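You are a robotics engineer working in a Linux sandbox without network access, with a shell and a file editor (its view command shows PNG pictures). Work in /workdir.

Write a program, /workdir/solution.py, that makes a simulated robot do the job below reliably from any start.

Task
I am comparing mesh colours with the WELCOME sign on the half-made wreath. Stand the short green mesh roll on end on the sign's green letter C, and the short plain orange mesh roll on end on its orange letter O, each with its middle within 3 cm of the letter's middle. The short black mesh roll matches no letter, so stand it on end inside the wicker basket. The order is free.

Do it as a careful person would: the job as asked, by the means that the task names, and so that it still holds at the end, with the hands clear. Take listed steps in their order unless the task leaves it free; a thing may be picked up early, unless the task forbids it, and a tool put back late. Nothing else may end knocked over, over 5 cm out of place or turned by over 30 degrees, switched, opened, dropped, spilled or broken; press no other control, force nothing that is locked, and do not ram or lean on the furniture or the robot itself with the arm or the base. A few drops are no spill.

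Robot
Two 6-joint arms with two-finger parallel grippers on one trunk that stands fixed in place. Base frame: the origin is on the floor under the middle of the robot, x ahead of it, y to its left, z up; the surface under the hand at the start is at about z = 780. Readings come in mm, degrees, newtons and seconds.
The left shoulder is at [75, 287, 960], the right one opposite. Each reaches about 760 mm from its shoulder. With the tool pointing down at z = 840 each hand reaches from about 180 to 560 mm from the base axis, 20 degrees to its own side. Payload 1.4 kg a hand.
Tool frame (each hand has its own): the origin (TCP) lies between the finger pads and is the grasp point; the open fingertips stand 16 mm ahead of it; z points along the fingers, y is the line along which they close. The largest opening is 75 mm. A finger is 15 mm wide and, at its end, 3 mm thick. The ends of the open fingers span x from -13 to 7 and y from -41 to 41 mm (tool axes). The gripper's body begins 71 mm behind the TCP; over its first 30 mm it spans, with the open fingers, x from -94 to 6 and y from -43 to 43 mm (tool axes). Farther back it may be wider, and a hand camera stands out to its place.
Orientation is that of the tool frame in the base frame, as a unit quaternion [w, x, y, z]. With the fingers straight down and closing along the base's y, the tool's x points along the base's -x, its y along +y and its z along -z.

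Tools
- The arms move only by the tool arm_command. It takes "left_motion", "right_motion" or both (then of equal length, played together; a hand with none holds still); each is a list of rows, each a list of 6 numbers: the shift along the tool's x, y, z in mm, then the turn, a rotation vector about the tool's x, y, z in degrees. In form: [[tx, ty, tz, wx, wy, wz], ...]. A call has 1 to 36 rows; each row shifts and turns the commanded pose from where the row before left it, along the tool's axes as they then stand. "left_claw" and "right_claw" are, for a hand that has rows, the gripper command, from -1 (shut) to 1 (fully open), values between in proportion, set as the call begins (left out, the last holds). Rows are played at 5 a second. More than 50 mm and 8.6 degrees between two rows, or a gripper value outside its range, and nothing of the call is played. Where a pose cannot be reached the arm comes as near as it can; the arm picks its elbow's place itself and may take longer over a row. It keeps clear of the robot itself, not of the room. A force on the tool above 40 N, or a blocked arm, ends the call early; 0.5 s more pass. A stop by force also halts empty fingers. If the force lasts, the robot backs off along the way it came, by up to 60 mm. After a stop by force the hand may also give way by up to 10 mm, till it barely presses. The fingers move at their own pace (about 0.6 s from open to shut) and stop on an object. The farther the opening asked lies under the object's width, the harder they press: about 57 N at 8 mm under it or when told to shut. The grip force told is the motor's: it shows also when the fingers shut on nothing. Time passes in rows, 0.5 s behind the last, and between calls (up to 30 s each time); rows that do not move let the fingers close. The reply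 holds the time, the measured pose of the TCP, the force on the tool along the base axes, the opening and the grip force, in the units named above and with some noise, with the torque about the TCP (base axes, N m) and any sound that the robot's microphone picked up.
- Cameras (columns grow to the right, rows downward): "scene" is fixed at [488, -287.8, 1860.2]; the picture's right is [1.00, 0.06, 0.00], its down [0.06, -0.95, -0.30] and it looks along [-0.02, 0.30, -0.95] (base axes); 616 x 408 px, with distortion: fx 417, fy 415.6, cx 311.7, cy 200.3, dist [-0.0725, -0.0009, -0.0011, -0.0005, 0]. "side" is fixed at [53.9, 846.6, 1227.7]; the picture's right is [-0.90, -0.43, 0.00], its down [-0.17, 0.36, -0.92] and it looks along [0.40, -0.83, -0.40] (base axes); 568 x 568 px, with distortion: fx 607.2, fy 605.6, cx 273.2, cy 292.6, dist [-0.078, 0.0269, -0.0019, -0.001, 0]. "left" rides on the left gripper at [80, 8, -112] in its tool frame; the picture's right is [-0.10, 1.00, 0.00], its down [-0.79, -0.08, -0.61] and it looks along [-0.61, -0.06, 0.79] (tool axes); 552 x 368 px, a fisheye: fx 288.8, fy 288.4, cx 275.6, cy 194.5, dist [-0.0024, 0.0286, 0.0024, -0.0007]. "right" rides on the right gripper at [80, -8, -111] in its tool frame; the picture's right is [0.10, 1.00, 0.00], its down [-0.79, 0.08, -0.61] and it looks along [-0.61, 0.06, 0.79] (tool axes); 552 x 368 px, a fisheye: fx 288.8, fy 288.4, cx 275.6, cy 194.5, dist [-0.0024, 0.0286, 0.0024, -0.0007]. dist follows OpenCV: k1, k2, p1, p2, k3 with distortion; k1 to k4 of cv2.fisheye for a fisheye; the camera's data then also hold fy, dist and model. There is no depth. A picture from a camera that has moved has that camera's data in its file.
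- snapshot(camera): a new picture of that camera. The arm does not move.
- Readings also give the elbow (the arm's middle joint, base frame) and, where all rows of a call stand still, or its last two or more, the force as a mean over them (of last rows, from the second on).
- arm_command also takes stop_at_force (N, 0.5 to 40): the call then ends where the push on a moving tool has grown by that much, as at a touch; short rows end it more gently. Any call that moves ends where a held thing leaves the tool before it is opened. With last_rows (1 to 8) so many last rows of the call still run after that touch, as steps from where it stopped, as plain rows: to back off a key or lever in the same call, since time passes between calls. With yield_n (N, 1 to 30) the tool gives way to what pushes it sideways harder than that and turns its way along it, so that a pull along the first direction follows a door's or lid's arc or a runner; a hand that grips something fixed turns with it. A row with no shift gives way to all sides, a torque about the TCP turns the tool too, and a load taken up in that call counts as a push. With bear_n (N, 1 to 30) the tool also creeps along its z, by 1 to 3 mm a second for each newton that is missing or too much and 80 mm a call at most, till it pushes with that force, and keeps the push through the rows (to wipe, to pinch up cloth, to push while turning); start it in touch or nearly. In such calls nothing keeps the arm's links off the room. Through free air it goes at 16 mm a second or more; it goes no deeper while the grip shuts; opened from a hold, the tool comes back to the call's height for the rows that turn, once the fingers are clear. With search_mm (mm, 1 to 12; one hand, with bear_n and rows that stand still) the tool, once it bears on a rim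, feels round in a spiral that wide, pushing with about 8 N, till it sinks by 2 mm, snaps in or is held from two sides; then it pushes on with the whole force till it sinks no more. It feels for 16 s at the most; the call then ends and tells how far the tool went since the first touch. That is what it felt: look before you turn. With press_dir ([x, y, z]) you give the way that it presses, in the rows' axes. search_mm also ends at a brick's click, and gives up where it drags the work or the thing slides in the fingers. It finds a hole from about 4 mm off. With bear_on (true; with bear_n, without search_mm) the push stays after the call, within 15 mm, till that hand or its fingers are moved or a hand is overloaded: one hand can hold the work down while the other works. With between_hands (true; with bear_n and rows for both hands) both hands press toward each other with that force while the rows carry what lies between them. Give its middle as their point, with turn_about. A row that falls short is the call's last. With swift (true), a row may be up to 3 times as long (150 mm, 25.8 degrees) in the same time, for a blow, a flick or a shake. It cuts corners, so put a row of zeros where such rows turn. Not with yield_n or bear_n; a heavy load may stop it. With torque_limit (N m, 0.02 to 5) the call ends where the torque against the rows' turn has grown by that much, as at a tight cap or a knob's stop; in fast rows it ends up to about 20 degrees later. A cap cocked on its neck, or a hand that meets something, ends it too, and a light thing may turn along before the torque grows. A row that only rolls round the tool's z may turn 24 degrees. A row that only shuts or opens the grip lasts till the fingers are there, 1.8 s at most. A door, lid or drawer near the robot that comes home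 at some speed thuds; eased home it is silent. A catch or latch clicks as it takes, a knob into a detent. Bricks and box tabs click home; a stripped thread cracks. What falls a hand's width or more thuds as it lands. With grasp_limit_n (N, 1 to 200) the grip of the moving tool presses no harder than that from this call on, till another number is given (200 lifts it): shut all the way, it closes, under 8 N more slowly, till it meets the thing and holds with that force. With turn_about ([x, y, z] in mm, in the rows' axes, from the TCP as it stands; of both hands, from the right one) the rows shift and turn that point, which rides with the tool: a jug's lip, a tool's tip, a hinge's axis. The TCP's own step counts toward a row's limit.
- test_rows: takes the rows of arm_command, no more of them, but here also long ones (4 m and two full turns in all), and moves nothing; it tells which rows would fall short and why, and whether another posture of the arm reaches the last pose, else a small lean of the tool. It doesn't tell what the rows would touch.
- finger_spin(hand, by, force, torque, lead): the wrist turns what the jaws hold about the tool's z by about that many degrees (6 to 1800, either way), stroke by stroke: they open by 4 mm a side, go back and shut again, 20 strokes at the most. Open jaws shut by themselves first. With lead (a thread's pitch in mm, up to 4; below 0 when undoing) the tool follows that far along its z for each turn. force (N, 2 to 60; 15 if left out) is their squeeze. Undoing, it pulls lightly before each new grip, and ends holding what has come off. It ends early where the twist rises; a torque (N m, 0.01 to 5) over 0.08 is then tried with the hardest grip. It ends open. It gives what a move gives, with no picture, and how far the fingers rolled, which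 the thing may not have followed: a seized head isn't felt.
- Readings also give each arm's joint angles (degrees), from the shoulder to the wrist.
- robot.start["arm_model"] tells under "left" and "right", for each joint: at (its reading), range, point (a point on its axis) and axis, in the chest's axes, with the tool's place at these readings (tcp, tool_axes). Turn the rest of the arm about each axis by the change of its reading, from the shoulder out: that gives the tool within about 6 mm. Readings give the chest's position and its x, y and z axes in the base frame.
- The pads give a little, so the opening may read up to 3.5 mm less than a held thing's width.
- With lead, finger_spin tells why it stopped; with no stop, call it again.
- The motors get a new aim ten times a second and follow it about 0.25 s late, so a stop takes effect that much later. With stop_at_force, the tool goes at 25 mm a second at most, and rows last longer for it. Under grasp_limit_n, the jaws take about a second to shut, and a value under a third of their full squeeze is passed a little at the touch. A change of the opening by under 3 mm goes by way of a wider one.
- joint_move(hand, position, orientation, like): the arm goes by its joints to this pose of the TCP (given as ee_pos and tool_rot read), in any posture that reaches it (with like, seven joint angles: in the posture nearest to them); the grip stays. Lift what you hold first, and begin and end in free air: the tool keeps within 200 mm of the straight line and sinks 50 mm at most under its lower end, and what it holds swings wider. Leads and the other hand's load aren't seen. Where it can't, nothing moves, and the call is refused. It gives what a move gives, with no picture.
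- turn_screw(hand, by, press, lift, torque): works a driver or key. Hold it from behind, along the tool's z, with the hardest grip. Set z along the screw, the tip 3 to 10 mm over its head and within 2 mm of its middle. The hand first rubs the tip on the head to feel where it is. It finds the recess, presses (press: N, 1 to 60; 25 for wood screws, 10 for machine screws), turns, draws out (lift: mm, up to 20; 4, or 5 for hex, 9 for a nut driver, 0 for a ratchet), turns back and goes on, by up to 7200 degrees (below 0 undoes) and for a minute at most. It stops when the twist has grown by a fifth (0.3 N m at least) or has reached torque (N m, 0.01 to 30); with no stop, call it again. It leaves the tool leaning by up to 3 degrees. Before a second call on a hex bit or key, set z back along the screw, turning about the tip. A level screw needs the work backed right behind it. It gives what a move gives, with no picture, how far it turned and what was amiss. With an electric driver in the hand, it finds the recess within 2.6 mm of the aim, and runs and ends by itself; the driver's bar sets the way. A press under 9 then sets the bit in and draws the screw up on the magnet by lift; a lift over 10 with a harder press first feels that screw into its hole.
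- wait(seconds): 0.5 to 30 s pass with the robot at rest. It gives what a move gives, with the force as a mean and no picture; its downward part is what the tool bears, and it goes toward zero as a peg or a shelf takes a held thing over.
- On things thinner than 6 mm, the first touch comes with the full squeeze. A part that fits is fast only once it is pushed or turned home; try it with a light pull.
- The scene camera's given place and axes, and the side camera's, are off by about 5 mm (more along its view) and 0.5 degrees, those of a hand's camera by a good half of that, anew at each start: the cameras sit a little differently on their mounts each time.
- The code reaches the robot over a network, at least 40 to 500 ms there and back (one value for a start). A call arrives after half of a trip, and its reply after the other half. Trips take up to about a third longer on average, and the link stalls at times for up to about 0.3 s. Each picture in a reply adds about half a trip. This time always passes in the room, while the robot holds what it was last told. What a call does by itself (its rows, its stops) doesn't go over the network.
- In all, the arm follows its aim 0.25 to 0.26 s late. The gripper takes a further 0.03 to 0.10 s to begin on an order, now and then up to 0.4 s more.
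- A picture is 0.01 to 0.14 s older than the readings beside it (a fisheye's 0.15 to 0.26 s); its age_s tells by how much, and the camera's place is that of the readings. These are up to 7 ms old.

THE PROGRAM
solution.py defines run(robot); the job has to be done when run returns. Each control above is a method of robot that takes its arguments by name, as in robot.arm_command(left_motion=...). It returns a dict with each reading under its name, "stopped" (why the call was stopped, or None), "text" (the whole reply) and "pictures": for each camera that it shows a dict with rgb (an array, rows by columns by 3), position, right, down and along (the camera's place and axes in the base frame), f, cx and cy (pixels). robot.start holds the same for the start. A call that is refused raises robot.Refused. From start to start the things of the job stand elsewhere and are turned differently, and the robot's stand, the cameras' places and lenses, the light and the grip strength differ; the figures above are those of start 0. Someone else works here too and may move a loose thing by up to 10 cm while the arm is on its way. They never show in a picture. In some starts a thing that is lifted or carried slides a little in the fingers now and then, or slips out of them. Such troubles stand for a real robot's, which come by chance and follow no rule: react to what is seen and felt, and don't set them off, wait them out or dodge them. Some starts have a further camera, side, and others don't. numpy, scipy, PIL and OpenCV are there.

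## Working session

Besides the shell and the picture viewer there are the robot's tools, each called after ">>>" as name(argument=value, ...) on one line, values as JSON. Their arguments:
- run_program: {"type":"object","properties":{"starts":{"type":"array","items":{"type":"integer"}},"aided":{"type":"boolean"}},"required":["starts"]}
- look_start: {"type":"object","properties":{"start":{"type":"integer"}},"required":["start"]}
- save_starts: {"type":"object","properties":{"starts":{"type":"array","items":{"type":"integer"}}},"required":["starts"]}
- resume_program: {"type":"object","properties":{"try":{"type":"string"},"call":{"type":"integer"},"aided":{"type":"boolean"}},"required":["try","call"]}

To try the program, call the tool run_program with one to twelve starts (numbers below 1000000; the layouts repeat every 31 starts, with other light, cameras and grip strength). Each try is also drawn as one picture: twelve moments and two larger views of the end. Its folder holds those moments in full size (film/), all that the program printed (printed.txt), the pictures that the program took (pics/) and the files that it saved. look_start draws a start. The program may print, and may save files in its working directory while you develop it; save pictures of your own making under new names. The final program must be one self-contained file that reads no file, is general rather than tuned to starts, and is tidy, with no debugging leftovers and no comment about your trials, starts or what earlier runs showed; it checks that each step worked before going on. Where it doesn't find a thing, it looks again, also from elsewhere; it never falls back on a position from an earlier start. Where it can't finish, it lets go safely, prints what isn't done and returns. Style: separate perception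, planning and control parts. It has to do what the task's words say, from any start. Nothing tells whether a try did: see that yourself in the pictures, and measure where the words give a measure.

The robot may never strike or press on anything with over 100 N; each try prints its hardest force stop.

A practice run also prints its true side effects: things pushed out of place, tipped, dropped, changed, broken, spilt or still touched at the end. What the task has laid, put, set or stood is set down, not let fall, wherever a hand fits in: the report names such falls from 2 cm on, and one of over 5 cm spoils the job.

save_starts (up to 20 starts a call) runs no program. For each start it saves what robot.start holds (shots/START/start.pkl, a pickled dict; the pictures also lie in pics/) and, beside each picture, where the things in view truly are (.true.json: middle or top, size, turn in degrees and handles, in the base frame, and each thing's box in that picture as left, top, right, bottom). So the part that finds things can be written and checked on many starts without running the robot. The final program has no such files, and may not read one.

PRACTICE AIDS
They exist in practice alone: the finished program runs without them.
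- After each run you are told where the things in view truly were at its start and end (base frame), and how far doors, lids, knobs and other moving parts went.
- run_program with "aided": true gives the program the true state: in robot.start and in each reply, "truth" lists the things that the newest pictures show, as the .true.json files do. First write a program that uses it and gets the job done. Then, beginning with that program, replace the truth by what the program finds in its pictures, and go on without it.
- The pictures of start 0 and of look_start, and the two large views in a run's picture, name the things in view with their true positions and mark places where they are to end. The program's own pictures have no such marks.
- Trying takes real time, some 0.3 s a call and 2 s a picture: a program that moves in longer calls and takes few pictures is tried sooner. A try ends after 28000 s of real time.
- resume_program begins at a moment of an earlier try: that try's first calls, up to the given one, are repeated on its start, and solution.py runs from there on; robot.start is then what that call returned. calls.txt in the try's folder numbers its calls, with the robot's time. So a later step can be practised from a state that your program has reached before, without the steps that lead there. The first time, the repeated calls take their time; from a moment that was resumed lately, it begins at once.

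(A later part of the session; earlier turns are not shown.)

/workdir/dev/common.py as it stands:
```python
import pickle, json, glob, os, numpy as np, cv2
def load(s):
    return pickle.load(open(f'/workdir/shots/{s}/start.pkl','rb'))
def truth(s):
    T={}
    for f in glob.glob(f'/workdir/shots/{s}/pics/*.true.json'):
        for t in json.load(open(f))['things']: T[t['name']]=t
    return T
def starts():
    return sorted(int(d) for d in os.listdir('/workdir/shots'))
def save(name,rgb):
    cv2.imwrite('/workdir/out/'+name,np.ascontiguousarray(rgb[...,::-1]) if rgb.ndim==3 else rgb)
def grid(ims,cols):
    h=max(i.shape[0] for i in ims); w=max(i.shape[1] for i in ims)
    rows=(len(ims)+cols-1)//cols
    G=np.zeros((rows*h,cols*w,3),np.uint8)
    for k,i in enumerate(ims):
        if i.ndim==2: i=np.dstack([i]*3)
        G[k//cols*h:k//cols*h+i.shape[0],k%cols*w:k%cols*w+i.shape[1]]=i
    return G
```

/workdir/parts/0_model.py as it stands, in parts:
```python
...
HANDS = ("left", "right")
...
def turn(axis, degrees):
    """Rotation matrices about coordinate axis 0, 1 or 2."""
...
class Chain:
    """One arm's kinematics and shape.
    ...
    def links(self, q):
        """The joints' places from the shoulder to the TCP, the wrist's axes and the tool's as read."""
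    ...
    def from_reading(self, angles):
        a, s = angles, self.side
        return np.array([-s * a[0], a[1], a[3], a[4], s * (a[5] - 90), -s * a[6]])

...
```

```bash
cd /workdir/dev; cat > cal.py <<'E'
from common import *
exec(open('../parts/0_model.py').read())
np.set_printoptions(precision=1,suppress=True,linewidth=200,sign=' ')
def levers(ch,q):
    (sh,el,pj,yj,tcp),wr,tool=ch.links(q)
    hand=yj+tool@[0,0,60.]
    M=[(1.4,(sh+el)/2,1),(1.0,(el+pj)/2,2),(0.45,yj,3),(1.0,hand,4)]
    ax=turn(2,q[:,0])[:,:,1]
    out=np.zeros_like(q)
    for j,(o,a) in {1:(sh,ax),2:(el,ax),3:(pj,ax),4:(yj,-wr[:,:,0])}.items():
        for m,c,l in M:
            if l>=j: out[:,j]+=(np.cross(c-o,[0,0,-9.81*m])*a).sum(1)/1000
    return out
for s in [4,6,7,8,12]:
  L=pickle.load(open(f'../runs/006_start{s}/log.pkl','rb'))
  for h in HANDS:
    l=[r for r in L if r.get('tag')=='cal' and r['hand']==h]
    n=f"narrow {l[0]['colour']} mesh roll"
    l=[r for r in l if any(t['name']==n for t in r['truth'])]
    ch=Chain(h);q=np.array([ch.from_reading(r[h+'_joint angles']) for r in l]);X=np.array([r['true'][n]['centre'] for r in l]);tl=np.array([r['true'][n]['tilt'] for r in l])
    ee=np.array([r[h+'_ee_pos'] for r in l]);d0=ee-ch.links(q)[0][-1]
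    G=levers(ch,q)
    def res(x,mask):
        x=x*mask
        qq=q+x[:6]+G*np.array([0,x[9],x[10],x[11],x[11],0])
        P,_,R=ch.links(qq)
        return np.concatenate([(P[-1]+d0+R@x[6:9]+x[12:15]-X).ravel(),x*0.02])
    for name,mask in [('none',[0]*6+[1]*3+[0]*6),('offs',[1]*5+[0]+[1]*3+[0]*6),('+sag',[1]*5+[0]+[1]*6+[0]*3),('+base',[1]*5+[0]+[1]*9)]:
        r=least_squares(res,np.zeros(15),args=(np.array(mask),));e=r.fun[:-15].reshape(-1,3)
        if name=='none': print(s,h,len(l),'raw',e.std(0),'fk-read',np.abs(d0).max().round(1))
        else: print('     ',name,e.std(0),r.x[:5],r.x[9:12].round(2).tolist() if name!='offs' else '',r.x[12:] if name=='+base' else '')
E
python3 cal.py
```

```text
4 left 36 raw [  3.9   5.9  10.2] fk-read 0.8
      offs [ 2.2  6.   7.1] [-0.5  3.6 -3.5  4.8  3. ]  
      +sag [ 2.2  5.9  6.9] [-0.5  3.4 -2.6  2.9  2.9] [-0.01, -0.23, 2.22] 
      +base [ 1.8  1.6  6.3] [-0.7  0.5  9.3  3.3  2.7] [0.1, -1.51, 2.33] [18.9 -3.1  7.3]
4 right 36 raw [ 0.7  1.3  1.2] fk-read 0.8
      offs [ 0.5  1.2  1.2] [ 0.1 -0.3  0.2 -0.2 -0.1]  
      +sag [ 0.5  1.2  0.7] [ 0.2 -0.9  1.7 -0.8 -0.2] [0.05, -0.2, 0.28] 
      +base [ 0.4  0.8  0.6] [ 0.1 -0.6  0.7 -0.9 -0.4] [0.04, -0.08, 0.31] [-2.5  0.7  0.1]
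6 left 36 raw [ 1.3  2.3  2. ] fk-read 0.8
      offs [ 0.9  2.3  1. ] [ 0.2  0.8 -0.8  1.4  0.2]  
      +sag [ 0.9  2.3  0.6] [ 0.2  0.8 -2.   1.1  0. ] [-0.01, 0.19, 0.31] 
      +base [ 0.5  0.9  0.6] [-0.  -0.3  1.3  1.3 -0.1] [0.03, -0.19, 0.47] [ 6.6  0.4  0.7]
6 right 36 raw [ 2.1  5.2  3.9] fk-read 0.9
      offs [ 1.4  4.5  2.4] [ 0.3  1.5 -1.2  2.6 -1.3]  
      +sag [ 1.4  4.7  1.1] [ 0.2  1.8 -4.3  2.3 -1.1] [-0.04, 0.41, 0.79] 
      +base [ 0.6  1.   0.6] [ 0.1 -0.8 -0.9  3.6 -0.2] [0.06, 0.02, 0.59] [13.9  0.4 -8.4]
7 left 36 raw [ 3.1  4.8  8. ] fk-read 0.8
      offs [ 1.8  4.7  6. ] [ 0.1 -3.1  3.2 -3.9 -1.2]  
      +sag [ 1.9  4.7  5.8] [ 0.1 -2.8  3.  -2.6 -1.1] [-0.0, 0.06, -1.48] 
      +base [ 1.3  1.1  5.3] [ 0.  -0.4 -6.6 -2.8 -1.1] [-0.09, 1.07, -1.51] [-15.1   4.6  -8.8]
7 right 36 raw [ 1.7  2.5  2.4] fk-read 0.8
      offs [ 0.9  1.9  1.2] [-0.6  0.3  0.1  0.5  1.5]  
      +sag [ 1.   2.   0.9] [-0.7  0.2 -0.9  0.2  1.5] [0.0, 0.15, 0.43] 
      +base [ 0.5  0.8  0.8] [-0.6 -0.6  1.4  0.5  1.9] [0.03, -0.12, 0.35] [ 5.5 -0.6  0.1]
8 left 36 raw [ 1.1  2.   1.6] fk-read 0.9
      offs [ 0.7  1.8  1.6] [-0.3 -0.5  0.5 -0.6  0. ]  
      +sag [ 0.7  1.9  0.9] [-0.3 -1.1  2.6 -1.2  0.1] [0.06, -0.31, 0.42] 
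      +base [ 0.6  0.8  0.9] [-0.  -0.2  1.1 -1.4  0.2] [0.02, -0.14, 0.25] [-4.9 -1.1  2.9]
8 right 36 raw [ 0.9  1.   1.4] fk-read 0.6
      offs [ 0.5  0.9  0.8] [ 0.3  0.2 -0.1  0.3 -1.2]  
      +sag [ 0.5  0.8  0.8] [ 0.3 -0.1  0.1 -0.1 -1.2] [0.02, -0.02, 0.33] 
      +base [ 0.4  0.8  0.8] [ 0.3 -0.1  0.6 -0.1 -1.2] [0.02, -0.08, 0.32] [ 0.3  0.3  1.2]
12 left 36 raw [ 1.1  1.5  1.7] fk-read 0.8
      offs [ 0.8  1.6  1.1] [ 0.   0.4 -0.2  0.6  0.7]  
      +sag [ 0.8  1.6  1. ] [ 0.   0.3 -0.9  0.2  0.6] [0.0, 0.11, 0.37] 
      +base [ 0.6  0.9  0.9] [-0.1 -0.5  0.8  0.4  0.5] [0.03, -0.08, 0.45] [ 4.2 -0.2 -0.7]
12 right 36 raw [ 2.1  3.2  2.6] fk-read 0.8
      offs [ 1.7  2.7  1.3] [-0.6  0.5 -0.3  1.2  0.8]  
      +sag [ 1.7  2.8  0.9] [-0.7  0.5 -1.4  0.9  0.9] [-0.0, 0.15, 0.43] 
      +base [ 0.4  0.9  0.7] [-0.3 -0.4  0.9  1.2  1.5] [0.02, -0.12, 0.44] [ 6.9 -4.7 -1.7]
```

```bash
cd /workdir && ls -la . parts dev runs && cat parts/0_model.py
```

```text
.:
total 76
drwxr-xr-x  9 agent agent  4096 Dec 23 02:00 .
drwxr-xr-x 22 root  root   4096 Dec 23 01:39 ..
drwxr-xr-x  2 agent agent  4096 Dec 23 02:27 dev
drwxr-xr-x  2 agent agent  4096 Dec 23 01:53 out
drwxr-xr-x  2 agent agent  4096 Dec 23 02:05 parts
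drwxr-xr-x  2 agent agent  4096 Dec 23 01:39 pics
drwxr-xr-x 14 agent agent  4096 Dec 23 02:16 runs
drwxr-xr-x 41 agent agent  4096 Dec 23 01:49 shots
-rw-r--r--  1 agent agent 38228 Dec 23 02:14 solution.py
drwxr-xr-x  3 agent agent  4096 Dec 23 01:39 start0

dev:
total 60
drwxr-xr-x 2 agent agent 4096 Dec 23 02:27 .
drwxr-xr-x 9 agent agent 4096 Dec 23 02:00 ..
-rw-r--r-- 1 agent agent 1731 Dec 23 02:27 cal.py
-rw-r--r-- 1 agent agent  807 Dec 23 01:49 common.py
-rw-r--r-- 1 agent agent 1356 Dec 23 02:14 exp3.py
-rw-r--r-- 1 agent agent 2500 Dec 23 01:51 exp_base.py
-rw-r--r-- 1 agent agent  603 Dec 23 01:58 fr.py
-rw-r--r-- 1 agent agent 1567 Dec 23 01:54 geo.py
-rw-r--r-- 1 agent agent 1593 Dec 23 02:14 harness.py
-rw-r--r-- 1 agent agent  815 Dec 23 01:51 kin0.py
-rw-r--r-- 1 agent agent 1648 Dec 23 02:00 plan_test.py
-rw-r--r-- 1 agent agent  800 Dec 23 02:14 show.py
-rw-r--r-- 1 agent agent 1814 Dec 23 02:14 stats.py
-rw-r--r-- 1 agent agent  843 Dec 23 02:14 trace.py
-rw-r--r-- 1 agent agent  872 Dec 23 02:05 truth_eyes.py

parts:
total 48
drwxr-xr-x 2 agent agent  4096 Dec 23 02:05 .
drwxr-xr-x 9 agent agent  4096 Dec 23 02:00 ..
-rw-r--r-- 1 agent agent  9306 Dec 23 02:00 0_model.py
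-rw-r--r-- 1 agent agent 16236 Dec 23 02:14 2_planning.py
-rw-r--r-- 1 agent agent  4960 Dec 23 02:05 3_control.py
-rw-r--r-- 1 agent agent  3905 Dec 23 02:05 4_job.py

runs:
total 56
drwxr-xr-x 14 agent agent 4096 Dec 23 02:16 .
drwxr-xr-x  9 agent agent 4096 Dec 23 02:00 ..
drwxr-xr-x  4 agent agent 4096 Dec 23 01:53 003_start0
drwxr-xr-x  4 agent agent 4096 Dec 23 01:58 004_start0
drwxr-xr-x  4 agent agent 4096 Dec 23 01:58 004_start19
drwxr-xr-x  4 agent agent 4096 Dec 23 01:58 004_start2
drwxr-xr-x  4 agent agent 4096 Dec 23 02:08 005_start1
drwxr-xr-x  4 agent agent 4096 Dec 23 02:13 005_start4
drwxr-xr-x  4 agent agent 4096 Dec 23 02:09 005_start9
drwxr-xr-x  4 agent agent 4096 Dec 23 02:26 006_start12
drwxr-xr-x  4 agent agent 4096 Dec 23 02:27 006_start4
drwxr-xr-x  4 agent agent 4096 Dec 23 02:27 006_start6
drwxr-xr-x  4 agent agent 4096 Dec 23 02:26 006_start7
drwxr-xr-x  4 agent agent 4096 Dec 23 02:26 006_start8
"""Stand the green and the orange mesh roll on the C and the O of the WELCOME sign,
and the black one in the wicker basket.

The program loops: look at the table, choose the easiest roll that is not in its place,
move it, and look again. Parts: model, perception, planning, control, job.
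Lengths are in mm, angles in degrees, places in the robot's base frame.
"""
from dataclasses import dataclass, field, replace

import cv2
import numpy as np
from scipy.ndimage import map_coordinates
from scipy.optimize import least_squares
from scipy.sparse.csgraph import dijkstra
from scipy.spatial import Delaunay
from scipy.spatial.transform import Rotation

# --------------------------------------------------------------------------------------
# Model: the things and the robot
# --------------------------------------------------------------------------------------

UP = np.array([0.0, 0.0, 1.0])
TABLE_Z = 780.0
ROLL_RADIUS, ROLL_LENGTH = 27.5, 140.0

SIGN_Z = TABLE_Z + 24
SIGN_HALF = np.array([238.0, 76.0])
# The middles of the letters in the sign's own frame: x along the word, y to the letters' heads.
FLAGS = (("orange", -198, 17), ("cream", -132, 8), ("purple", -66, 2), ("green", 0, 0),
         ("orange", 66, 2), ("cream", 132, 6), ("purple", 196, 12))
LETTER_OF = {"green": np.array(FLAGS[3][1:], float), "orange": np.array(FLAGS[4][1:], float)}

BASKET_FLOOR_Z, BASKET_RIM_Z = TABLE_Z + 8, TABLE_Z + 90
BASKET_RIM_HALF, BASKET_FOOT_HALF = np.array([130.0, 100.0]), np.array([112.0, 82.0])
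BASKET_WALL = 12.0

ERRANDS = {"green": "on the letter C", "orange": "on the letter O", "black": "in the basket"}

HANDS = ("left", "right")
OPEN_WIDTH = 75.0


def turn(axis, degrees):
    """Rotation matrices about coordinate axis 0, 1 or 2."""
    angle = np.radians(degrees)
    i, j = (axis + 1) % 3, (axis + 2) % 3
    matrix = np.zeros(np.shape(angle) + (3, 3))
    matrix[..., axis, axis] = 1
    matrix[..., i, i] = matrix[..., j, j] = np.cos(angle)
    matrix[..., j, i] = np.sin(angle)
    matrix[..., i, j] = -np.sin(angle)
    return matrix


def norm(vectors):
    return np.sqrt(np.einsum("...i,...i", vectors, vectors))


def unit(vectors):
    return vectors / (norm(vectors)[..., None] + 1e-12)


def wrap(degrees):
    return (degrees + 180) % 360 - 180


def atan2(y, x):
    return np.degrees(np.arctan2(y, x))


def swing(start, end):
    """The smallest rotation that takes one unit vector to another."""
    cross = np.cross(start, end)
    return Rotation.from_rotvec(unit(cross) * np.arctan2(norm(cross), start @ end)).as_matrix()


def tool_axes(pose):
    """A pose is (x, y, z, heading, lean, pitch): pitch 0 is level, 90 fingers down,
    and lean is the slope of the line along which the fingers close."""
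    return turn(2, pose[..., 3]) @ turn(0, pose[..., 4]) @ turn(1, 90 + pose[..., 5])


def as_pose(position, axes):
    heading = atan2(-axes[..., 0, 1], axes[..., 1, 1])
    lean = np.degrees(np.arcsin(np.clip(axes[..., 2, 1], -1, 1)))
    pitch = atan2(-axes[..., 2, 2], -axes[..., 2, 0])
    return np.concatenate([position, np.stack([heading, lean, pitch], -1)], -1)


def raised(pose, height):
    return pose + np.multiply.outer(height, [0, 0, 1, 0, 0, 0])


@dataclass
class Roll:
    centre: np.ndarray
    axis: np.ndarray

    @classmethod
    def on_end(cls, xy, surface_z):
        return cls(np.array([xy[0], xy[1], surface_z + ROLL_LENGTH / 2]), UP)

    @classmethod
    def lying(cls, xy, surface_z, heading):
        return cls(np.array([xy[0], xy[1], surface_z + ROLL_RADIUS]), turn(2, heading)[:, 0])

    @property
    def stands(self):
        return self.axis[2] > 0.9

    def in_tool(self, pose):
        axes = tool_axes(pose)
        return Roll((self.centre - pose[:3]) @ axes, self.axis @ axes)

    def from_tool(self, pose):
        axes = tool_axes(pose)
        return Roll(pose[:3] + axes @ self.centre, axes @ self.axis)


@dataclass
class Frame:
    """Where the sign or the basket is on the table."""
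    origin: np.ndarray
    yaw: float

    def to_base(self, xy):
        return self.origin + xy @ turn(2, self.yaw)[:2, :2].T

    def to_own(self, points):
        return (points[..., :2] - self.origin) @ turn(2, self.yaw)[:2, :2]


@dataclass
class World:
    sign: Frame = None
    basket: Frame = None
    rolls: dict = field(default_factory=dict)

    def without(self, colour):
        return replace(self, rolls={c: roll for c, roll in self.rolls.items() if c != colour})

    def surface_z(self, points):
        """The height of what a roll at these places rests on."""
        z = np.full(points.shape[:-1], TABLE_Z)
        for frame, half, top in ((self.sign, SIGN_HALF, SIGN_Z),
                                 (self.basket, BASKET_FOOT_HALF, BASKET_FLOOR_Z)):
            if frame is not None:
                z = np.where((np.abs(frame.to_own(points)) < half).all(-1), top, z)
        return z


class Chain:
    """One arm's kinematics and shape.

    Joints: base yaw, shoulder, elbow, wrist pitch, wrist yaw, wrist roll.
    """
    SHOULDER, UPPER_ARM = np.array([20.0, 0, 0]), np.array([0, 0, 264.0])
    FOREARM, WRIST, HAND = np.array([-60.0, 0, 245]), np.array([0, 0, 74.0]), np.array([44, 0, 166.3])
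    LOWEST, HIGHEST = np.array([-120, -84, 26, -85, -85, -114]), np.array([120, 114, 172, 85, 85, 114])
    # Balls that cover a finger (x, z, radius) and the gripper with its camera (x, y, z, radius).
    FINGER = np.array([[-3, 12, 4], [3, -10, 6], [-28, -10, 5], [-2, -32, 10], [-55, -32, 8],
                       [-6, -52, 14], [-45, -52, 12], [-85, -55, 10]], float)
    GRIPPER = np.array([[-15, -25, -78, 22], [-15, 25, -78, 22], [-70, -25, -82, 26],
                        [-70, 25, -82, 26], [-44, 0, -115, 32], [-44, 0, -165, 34], [10, 0, -122, 8],
                        [35, 0, -122, 10], [60, 0, -122, 12], [87, 0, -119, 21]], float)

    def __init__(self, hand):
        self.side = 1 if hand == "left" else -1
        self.base = np.array([60.0, 300.0 * self.side, 960.0])
        self.skew = np.eye(3)    # how the gripper truly sits against its reading, in its own axes

    def links(self, q):
        """The joints' places from the shoulder to the TCP, the wrist's axes and the tool's as read."""
        plane = turn(2, q[..., 0])
        slopes = np.cumsum(q[..., 1:4], -1)
        places = [self.base + plane @ self.SHOULDER]
        for i, link in enumerate((self.UPPER_ARM, self.FOREARM, self.WRIST)):
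            wrist = plane @ turn(1, slopes[..., i])
            places.append(places[-1] + wrist @ link)
        tool = wrist @ turn(0, -q[..., 4]) @ turn(2, q[..., 5])
        return places + [places[-1] + tool @ self.HAND], wrist, tool

    def joints(self, pose):
        """The joint angles for true poses, and the degrees left to the nearest limit."""
        tool = tool_axes(pose) @ self.skew.T
        centre = pose[..., :3] - tool @ self.HAND - self.base
        yaw = atan2(centre[..., 1], centre[..., 0])
        local = turn(2, -yaw) @ tool
        slope = 90 + atan2(-local[..., 2, 2], local[..., 0, 2])
        wrist = turn(1, slope) @ self.WRIST
        out = norm(centre[..., :2]) - self.SHOULDER[0] - wrist[..., 0]
        up = centre[..., 2] - wrist[..., 2]
        upper, fore = norm(self.UPPER_ARM), norm(self.FOREARM)
        bend = np.arccos(np.clip((out**2 + up**2 - upper**2 - fore**2) / (2 * upper * fore), -1, 1))
        shoulder = atan2(out, up) - atan2(fore * np.sin(bend), upper + fore * np.cos(bend))
        elbow = np.degrees(bend) - atan2(self.FOREARM[0], self.FOREARM[2])
        q = np.stack([yaw, shoulder, elbow, slope - shoulder - elbow,
                      np.degrees(np.arcsin(np.clip(local[..., 1, 2], -1, 1))),
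                      atan2(local[..., 1, 0], local[..., 1, 1])], -1)
        return q, np.minimum(q - self.LOWEST, self.HIGHEST - q).min(-1)

    def pose(self, q):
        places, _, tool = self.links(q)
        return as_pose(places[-1], tool @ self.skew)

    def from_reading(self, angles):
        a, s = angles, self.side
        return np.array([-s * a[0], a[1], a[3], a[4], s * (a[5] - 90), -s * a[6]])

    def to_reading(self, q):
        s = self.side
        return np.array([-s * q[0], q[1], 0, q[2], q[3], 90 + s * q[4], -s * q[5]])

    def balls(self, q, width, load=None):
        """Centres and radii of balls that cover the arm and the roll it holds (in tool axes)."""
        (shoulder, elbow, pitch_joint, yaw_joint, tcp), wrist, tool = self.links(q)
        x, z, radius = self.FINGER.T
        hand = [np.column_stack([x, s * (width / 2 + radius), z, radius]) for s in (-1, 1)]
        hand.append(self.GRIPPER)
        if load is not None:
            along = np.linspace(-1, 1, 5)[:, None] * (ROLL_LENGTH / 2 - ROLL_RADIUS)
            hand.append(np.column_stack([load.centre + along * load.axis, np.full(5, ROLL_RADIUS)]))
        hand = np.vstack(hand)
        arm = [yaw_joint - 62 * wrist[..., 0]]
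        arm += [pitch_joint + t * (elbow - pitch_joint) for t in np.linspace(0, 1, 6)]
        arm += [elbow + t * (shoulder - elbow) for t in (0.2, 0.4, 0.6)]
        centres = tcp[..., None, :] + hand[:, :3] @ np.swapaxes(tool @ self.skew, -1, -2)
        return (np.concatenate([centres, np.stack(arm, -2)], -2),
                np.concatenate([hand[:, 3], np.full(len(arm), 38.0)]))
```

```bash
cd /workdir && cat parts/2_planning.py
```

```text
# --------------------------------------------------------------------------------------
# Planning
# --------------------------------------------------------------------------------------

GRIP_DEPTH = 32.0        # the TCP's distance from the roll's upper end
GRIP_AHEAD = 2.0         # the roll's axis lies this far ahead of the TCP
GRIP_PITCHES = {6: 2.0, 10: 0.5, 15: 0.0, 25: 0.0, 35: 0.5, 45: 0.3, 55: 0.0, 65: 0.0, 80: 0.3,
                100: 1.0, 115: 1.0, 130: 1.0, 150: 1.0, -45: 1.0, -30: 1.0, -10: 1.0}    # with costs
HOVER = 62.0             # from a grasp up to where the fingers are clear of the roll
LIFT = 32.0              # a carried roll's height over what it passes
ROOMY, TIGHT = 45.0, 6.0    # clearances that cost nothing, and that are just allowed
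LETTER_SPREAD = 11.0     # each roll keeps this far off its letter's middle, for the fingers' sake
LETTER_AIM, LETTER_ACCEPT = 19.0, 24.0
AWKWARD = 14.0           # beyond this cost a roll is rather moved in two steps


def beyond(*excesses):
    """Signed distance to a box or cylinder, from the excess over its half size in each direction."""
    return (np.sqrt(sum(np.maximum(e, 0) ** 2 for e in excesses))
            + np.minimum(np.maximum.reduce(excesses), 0))


def block_distance(xy, z, half, top):
    return beyond(np.abs(xy[..., 0]) - half[0], np.abs(xy[..., 1]) - half[1], z - top)


def roll_distance(roll, points):
    offset = points - roll.centre
    along = offset @ roll.axis
    across = np.sqrt(np.maximum(norm(offset) ** 2 - along ** 2, 0))
    return beyond(across - ROLL_RADIUS, np.abs(along) - ROLL_LENGTH / 2)


def basket_wall_distance(basket, points):
    z = points[..., 2]
    flare = np.clip((z - TABLE_Z) / (BASKET_RIM_Z - TABLE_Z), 0, 1)[..., None]
    half = BASKET_FOOT_HALF + flare * (BASKET_RIM_HALF - BASKET_FOOT_HALF)
    corner = 25.0
    excess = np.abs(basket.to_own(points)) - half + corner
    outside = beyond(excess[..., 0], excess[..., 1]) - corner
    return beyond(np.abs(outside + BASKET_WALL / 2) - BASKET_WALL / 2, z - BASKET_RIM_Z)


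class Space:
    """The room that one arm has among the things, the trunk and the other arm."""

    def __init__(self, chain, world, other_arm):
        self.chain, self.world = chain, world
        centres, radii = other_arm
        self.other_centres, self.other_radii = centres[::3], radii[::3] + 20

    def clearance(self, q, load=None):
        """The least gap in each posture. Gaps to surfaces of well-known height count for more."""
        world = self.world
        points, radii = self.chain.balls(q, OPEN_WIDTH if load is None else 2 * ROLL_RADIUS, load)
        xy, z = points[..., :2], points[..., 2]
        gaps = [(1.5, z - TABLE_Z - 2),
                (1.3, beyond(np.abs(xy[..., 0] - 57) - 118, np.abs(xy[..., 1]) - 420, np.abs(z - 865) - 30)),
                (1.0, norm(xy - [-30, 0]) - 30)]
        gaps += [(1.0, roll_distance(roll, points)) for roll in world.rolls.values()]
        if world.basket is not None:
            gaps.append((1.2, basket_wall_distance(world.basket, points)))
        if world.sign is not None:
            own = world.sign.to_own(points)
            gaps.append((1.5, block_distance(own, z, SIGN_HALF + [0, 35], SIGN_Z)))
            gaps.append((1.0, block_distance(own - [-175, 135], z, [105, 95], TABLE_Z + 110)))    # curls
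        gaps += [(1.0, norm(points - c) - r) for c, r in zip(self.other_centres, self.other_radii)]
        return np.min([weight * (gap - radii).min(-1) for weight, gap in gaps], 0)

    def rate(self, poses, load=None):
        """Joint angles, margins to their limits and clearances (-inf out of reach) of poses."""
        q, margin = self.chain.joints(poses)
        clearance = np.full(margin.shape, -np.inf)
        if (margin >= 0).any():
            clearance[margin >= 0] = self.clearance(q[margin >= 0], load)
        return q, margin, clearance

    def above(self, poses, height):
        """The poses raised, and drawn back or tilted up as little as the arm's reach needs."""
        poses = raised(poses, height)
        back = unit(self.chain.base[:2] - poses[..., :2])
        for _ in range(8 + int(height) // 6):
            q, _ = self.chain.joints(poses)
            poses[..., :2] += 2.5 * back * (q[..., 2:3] < Chain.LOWEST[2] + 2)
            poses[..., 5] -= 1.5 * (q[..., 3] > Chain.HIGHEST[3] - 1)
        return poses

    def polar(self, poses):
        """Poses as radius and bearing from the shoulder, with the heading against the bearing."""
        out = poses.copy()
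        xy = poses[..., :2] - self.chain.base[:2]
        out[..., 0], out[..., 1] = norm(xy), atan2(xy[..., 1], xy[..., 0])
        out[..., 3] = wrap(poses[..., 3] - out[..., 1])
        return out

    def cartesian(self, polar):
        out = polar.copy()
        out[..., :2] = self.chain.base[:2] + polar[..., :1] * turn(2, polar[..., 1])[..., :2, 0]
        out[..., 3] = polar[..., 3] + polar[..., 1]
        return out

    def route(self, start, goal, load=None):
        """The cheapest way between two poses as (poses, cost), or None.

        Cost grows with length, with nearness to things, and with the height of a carried roll.
        """
        ends = self.polar(np.array([start, goal]))
        end_clearance = self.clearance(self.chain.joints(np.array([start, goal]))[0], load).min()
        random = np.random.default_rng(0)
        for count in (0, 36, 80):
            nodes = np.vstack([ends, self.waypoints(ends, count, random)]) if count else ends
            first, second = np.triu_indices(len(nodes), 1)
            lengths = travel(self.cartesian(nodes[first]), self.cartesian(nodes[second])) + 1
            steps = np.ceil(lengths / 20).astype(int) + 1
            edge = np.repeat(np.arange(len(steps)), steps)
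            share = (np.arange(len(edge)) - (np.cumsum(steps) - steps)[edge] + 0.5) / steps[edge]
            polar = nodes[first][edge] + share[:, None] * (nodes[second] - nodes[first])[edge]
            _, _, clearance = self.rate(self.cartesian(polar), load)
            if not count and clearance.min() < min(end_clearance - 2, ROOMY):
                continue
            toll = 1 + 3 * crowding(clearance, min(TIGHT, end_clearance - 2))
            if load is not None:
                toll += np.maximum(polar[:, 2] - ends[:, 2].min(), 0) / 40
            graph = np.zeros((len(nodes), len(nodes)))
            graph[first, second] = np.bincount(edge, toll) * lengths / steps + 30
            costs, previous = dijkstra(graph, directed=False, indices=1, return_predecessors=True)
            if np.isfinite(costs[0]):
                way, node = [ends[:1]], 0
                while node != 1:
                    way.append(np.linspace(nodes[node], nodes[previous[node]], 41)[1:])
                    node = previous[node]
                return self.cartesian(np.vstack(way)), costs[0]
        return None

    def waypoints(self, ends, count, random):
        """Polar poses over both ends of a way, and scattered round the line between them."""
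        over = [self.polar(self.above(self.cartesian(ends), height)) for height in (45, 90, 140)]
        share = random.uniform(0, 1, (count, 3))[:, [0, 0, 0, 1, 2, 2]]
        scattered = ends[0] + share * (ends[1] - ends[0])
        scattered += random.normal(0, [70, 15, 0, 20, 0, 0], (count, 6))
        scattered[::2, 2] += random.uniform(0, 170, len(scattered[::2]))
        nodes = np.vstack(over + [scattered])
        return nodes[self.chain.joints(self.cartesian(nodes))[1] >= 0]

    def best_grasps(self, rolls, pitch):
        """For each of the rolls, the cost and the pose of the best grasp with this grip pitch."""
        grip = nominal_grip(pitch)
        spins = turn(2, np.arange(-180, 180, 6.0)) @ turn(1, 90.0 + pitch)
        spins = np.concatenate([spins, turn(0, 180.0) @ spins])
        axes = np.array([swing(UP, roll.axis) for roll in rolls])[:, None] @ spins
        poses = as_pose(np.array([roll.centre for roll in rolls])[:, None] - axes @ grip.centre, axes)
        q, margin, clearance = self.rate(poses)
        fine = clearance > TIGHT
        if fine.any():
            clearance[fine] = np.minimum(clearance[fine], self.rate(self.above(poses[fine], HOVER))[2])
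        costs = crowding(clearance, TIGHT) + (q[..., 4] / 60) ** 2 + (q[..., 5] / 90) ** 2
        costs += (np.maximum(8 - margin, 0) / 7) ** 2 + (poses[..., 4] / 15) ** 2
        best = costs.argmin(1)
        return costs.min(1), poses[np.arange(len(rolls)), best]


def crowding(clearance, least):
    """The cost of passing so near to something."""
    return np.where(clearance > least, (np.clip(ROOMY - clearance, 0, 60) / 16) ** 3, np.inf)


def travel(start, end):
    """About how far the parts of the hand move between poses."""
    return norm(end[..., :3] - start[..., :3]) + 2.5 * norm(wrap(end[..., 3:] - start[..., 3:]))


def nominal_grip(pitch):
    """A standing roll, in the axes of a tool that holds it at this pitch."""
    roll = Roll(np.array([GRIP_AHEAD, 0, GRIP_DEPTH - ROLL_LENGTH / 2]), UP)
    return roll.in_tool(np.array([0, 0, 0, 0, 0, pitch], float))


def pose_for(grip, roll, near):
    """The pose closest to `near` in which a roll held as `grip` comes to be where `roll` is."""
    axes = tool_axes(near)
    held_axis = axes @ grip.axis
    axes = swing(held_axis, roll.axis * np.sign(held_axis @ roll.axis)) @ axes
    return as_pose(roll.centre - axes @ grip.centre, axes)


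def is_done(world, colour):
    roll = world.rolls.get(colour)
    if roll is None or not roll.stands:
        return False
    if colour == "black":
        return world.basket is not None and (
            np.abs(world.basket.to_own(roll.centre)) < BASKET_FOOT_HALF - ROLL_RADIUS).all()
    return world.sign is not None and (
        norm(world.sign.to_own(roll.centre) - LETTER_OF[colour]) < LETTER_ACCEPT)


def lattice(half_x, half_y, step):
    """Points of a grid centred on zero."""
    xs, ys = (step * np.arange(-(half // step), half // step + 1) for half in (half_x, half_y))
    return np.stack(np.meshgrid(xs, ys), -1).reshape(-1, 2).astype(float)


def free_of_rolls(world, spots, gap):
    """Which of these places for a roll keep the gap to all others."""
    points = np.array([[spot.centre + t * spot.axis for t in (-45, 0, 45)] for spot in spots])
    free = np.ones(len(spots), bool)
    for roll in world.rolls.values():
        free &= roll_distance(roll, points).min(1) > ROLL_RADIUS + gap
    return free


def goal_spots(world, colour):
    """The places where a roll may end, and their costs."""
    if colour == "black":
        own = lattice(45, 15, 15)
        costs = norm(own / [30, 15]) ** 2
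        spots = [Roll.on_end(xy, BASKET_FLOOR_Z) for xy in world.basket.to_base(own)]
    else:
        letter = LETTER_OF[colour]
        spread = LETTER_SPREAD * unit(letter - np.mean(list(LETTER_OF.values()), 0))
        own = spread + lattice(LETTER_AIM, LETTER_AIM, 3)
        own = own[(norm(own) <= LETTER_AIM) & (own @ spread >= 0)]
        costs = norm((own - spread) / [2.5, 6]) ** 2
        spots = [Roll.on_end(xy, SIGN_Z) for xy in world.sign.to_base(letter + own)]
    return spots, np.where(free_of_rolls(world.without(colour), spots, 12), costs, np.inf)


def staging_spots(world, colour):
    """Free places to put a roll down and take it anew: between the things, so on the table."""
    sign, roll = world.sign, world.rolls[colour]
    corners = [r.centre[:2] for r in world.rolls.values()] + [world.basket.origin]
    corners += list(sign.to_base(SIGN_HALF * [[1, -1], [-1, -1]]))
    xy = np.mean(corners, 0) + lattice(400, 600, 50)
    xy = xy[Delaunay(corners).find_simplex(xy) >= 0]
    reach = 70 if roll.stands else 110
    xy = xy[(np.abs(sign.to_own(xy)) > SIGN_HALF + reach + 20).any(1)
            & (np.abs(world.basket.to_own(xy)) > BASKET_RIM_HALF + reach).any(1)]
    spots = [Roll.on_end(p, TABLE_Z) for p in xy]
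    if not roll.stands:
        spots += [Roll.lying(p, TABLE_Z, heading) for p in xy[::2] for heading in (0, 45, 90, 135)]
    free = free_of_rolls(world.without(colour), spots, 50) if spots else []
    return [spot for spot, is_free in zip(spots, free) if is_free]


@dataclass
class Transfer:
    """One roll, taken by one hand and put down at a spot."""
    cost: float
    colour: str
    hand: str
    pitch: float
    pick: np.ndarray
    place: np.ndarray
    spot: Roll


def carry_height(world, roll):
    """How far a roll is lifted off its place, or held over it, at the ends of its way."""
    in_basket = world.surface_z(roll.centre) == BASKET_FLOOR_Z
    return LIFT + in_basket * (BASKET_RIM_Z - BASKET_FLOOR_Z)


def transfers(spaces, colour, roll, spots, spot_costs):
    """The best transfer to any of the spots, for each hand and grip pitch that allows one."""
    for hand, space in spaces.items():
        for pitch, pitch_cost in GRIP_PITCHES.items():
            (pick_cost,), (pick,) = space.best_grasps([roll], pitch)
            if np.isfinite(pick_cost):
                costs, places = space.best_grasps(spots, pitch)
                costs += spot_costs + pick_cost + pitch_cost
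                i = costs.argmin()
                if np.isfinite(costs[i]):
                    yield Transfer(costs[i], colour, hand, pitch, pick, places[i], spots[i])


def onward_costs(spaces, starts, spots, spot_costs):
    """For each start, the cost of the best transfer from there to any of the spots."""
    best = np.full(len(starts), np.inf)
    for space in spaces.values():
        for pitch, pitch_cost in GRIP_PITCHES.items():
            place_cost = (space.best_grasps(spots, pitch)[0] + spot_costs).min()
            if np.isfinite(place_cost):
                best = np.minimum(best, space.best_grasps(starts, pitch)[0] + place_cost + pitch_cost)
    return best


def best_carried(world, spaces, candidates):
    """Of the cheapest candidates, the best one with its way from pick to place counted in."""
    best = None
    for plan in sorted(candidates, key=lambda plan: plan.cost)[:4]:
        if best is not None and plan.cost + 3 > best.cost:
            break
        space = spaces[plan.hand]
        found = space.route(space.above(plan.pick, carry_height(world, world.rolls[plan.colour])),
                            space.above(plan.place, carry_height(world, plan.spot)),
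                            nominal_grip(plan.pitch))
        if found is not None and (best is None or plan.cost + found[1] / 400 < best.cost):
            best = replace(plan, cost=plan.cost + found[1] / 400)
    return best


def plan_transfer(world, spaces, colour):
    """The next transfer for a roll: to its goal, or else to a place from which it can get there."""
    roll = world.rolls[colour]
    spots, spot_costs = goal_spots(world, colour)
    best = best_carried(world, spaces, transfers(spaces, colour, roll, spots, spot_costs))
    stages = staging_spots(world, colour) if best is None or best.cost > AWKWARD else []
    if stages:
        costs = onward_costs(spaces, stages, spots, spot_costs) + AWKWARD / 2
        staged = best_carried(world, spaces, transfers(spaces, colour, roll, stages, costs))
        if best is None or (staged is not None and staged.cost < best.cost):
            best = staged
    return best


def placing_cost(world, spaces, colour):
    spots, spot_costs = goal_spots(world, colour)
    return min((space.best_grasps(spots, pitch)[0] + spot_costs).min()
               for space in spaces.values() for pitch in GRIP_PITCHES)


def choose_transfer(world, colours, spaces_in):
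    """The transfer to do next: an easy one that does not block the way to the other letter."""
    rated = []
    for colour in colours:
        plan = plan_transfer(world, spaces_in(world.without(colour)), colour)
        if plan is None:
            continue
        rating = plan.cost
        for other in set(colours) & set(LETTER_OF) - {colour} if colour in LETTER_OF else ():
            after = replace(world, rolls={**world.rolls, colour: plan.spot})
            rating += min(placing_cost(after, spaces_in(after.without(other)), other), 100) - 3
        rated.append((rating, plan))
    return min(rated, key=lambda item: item[0])[1] if rated else None
```

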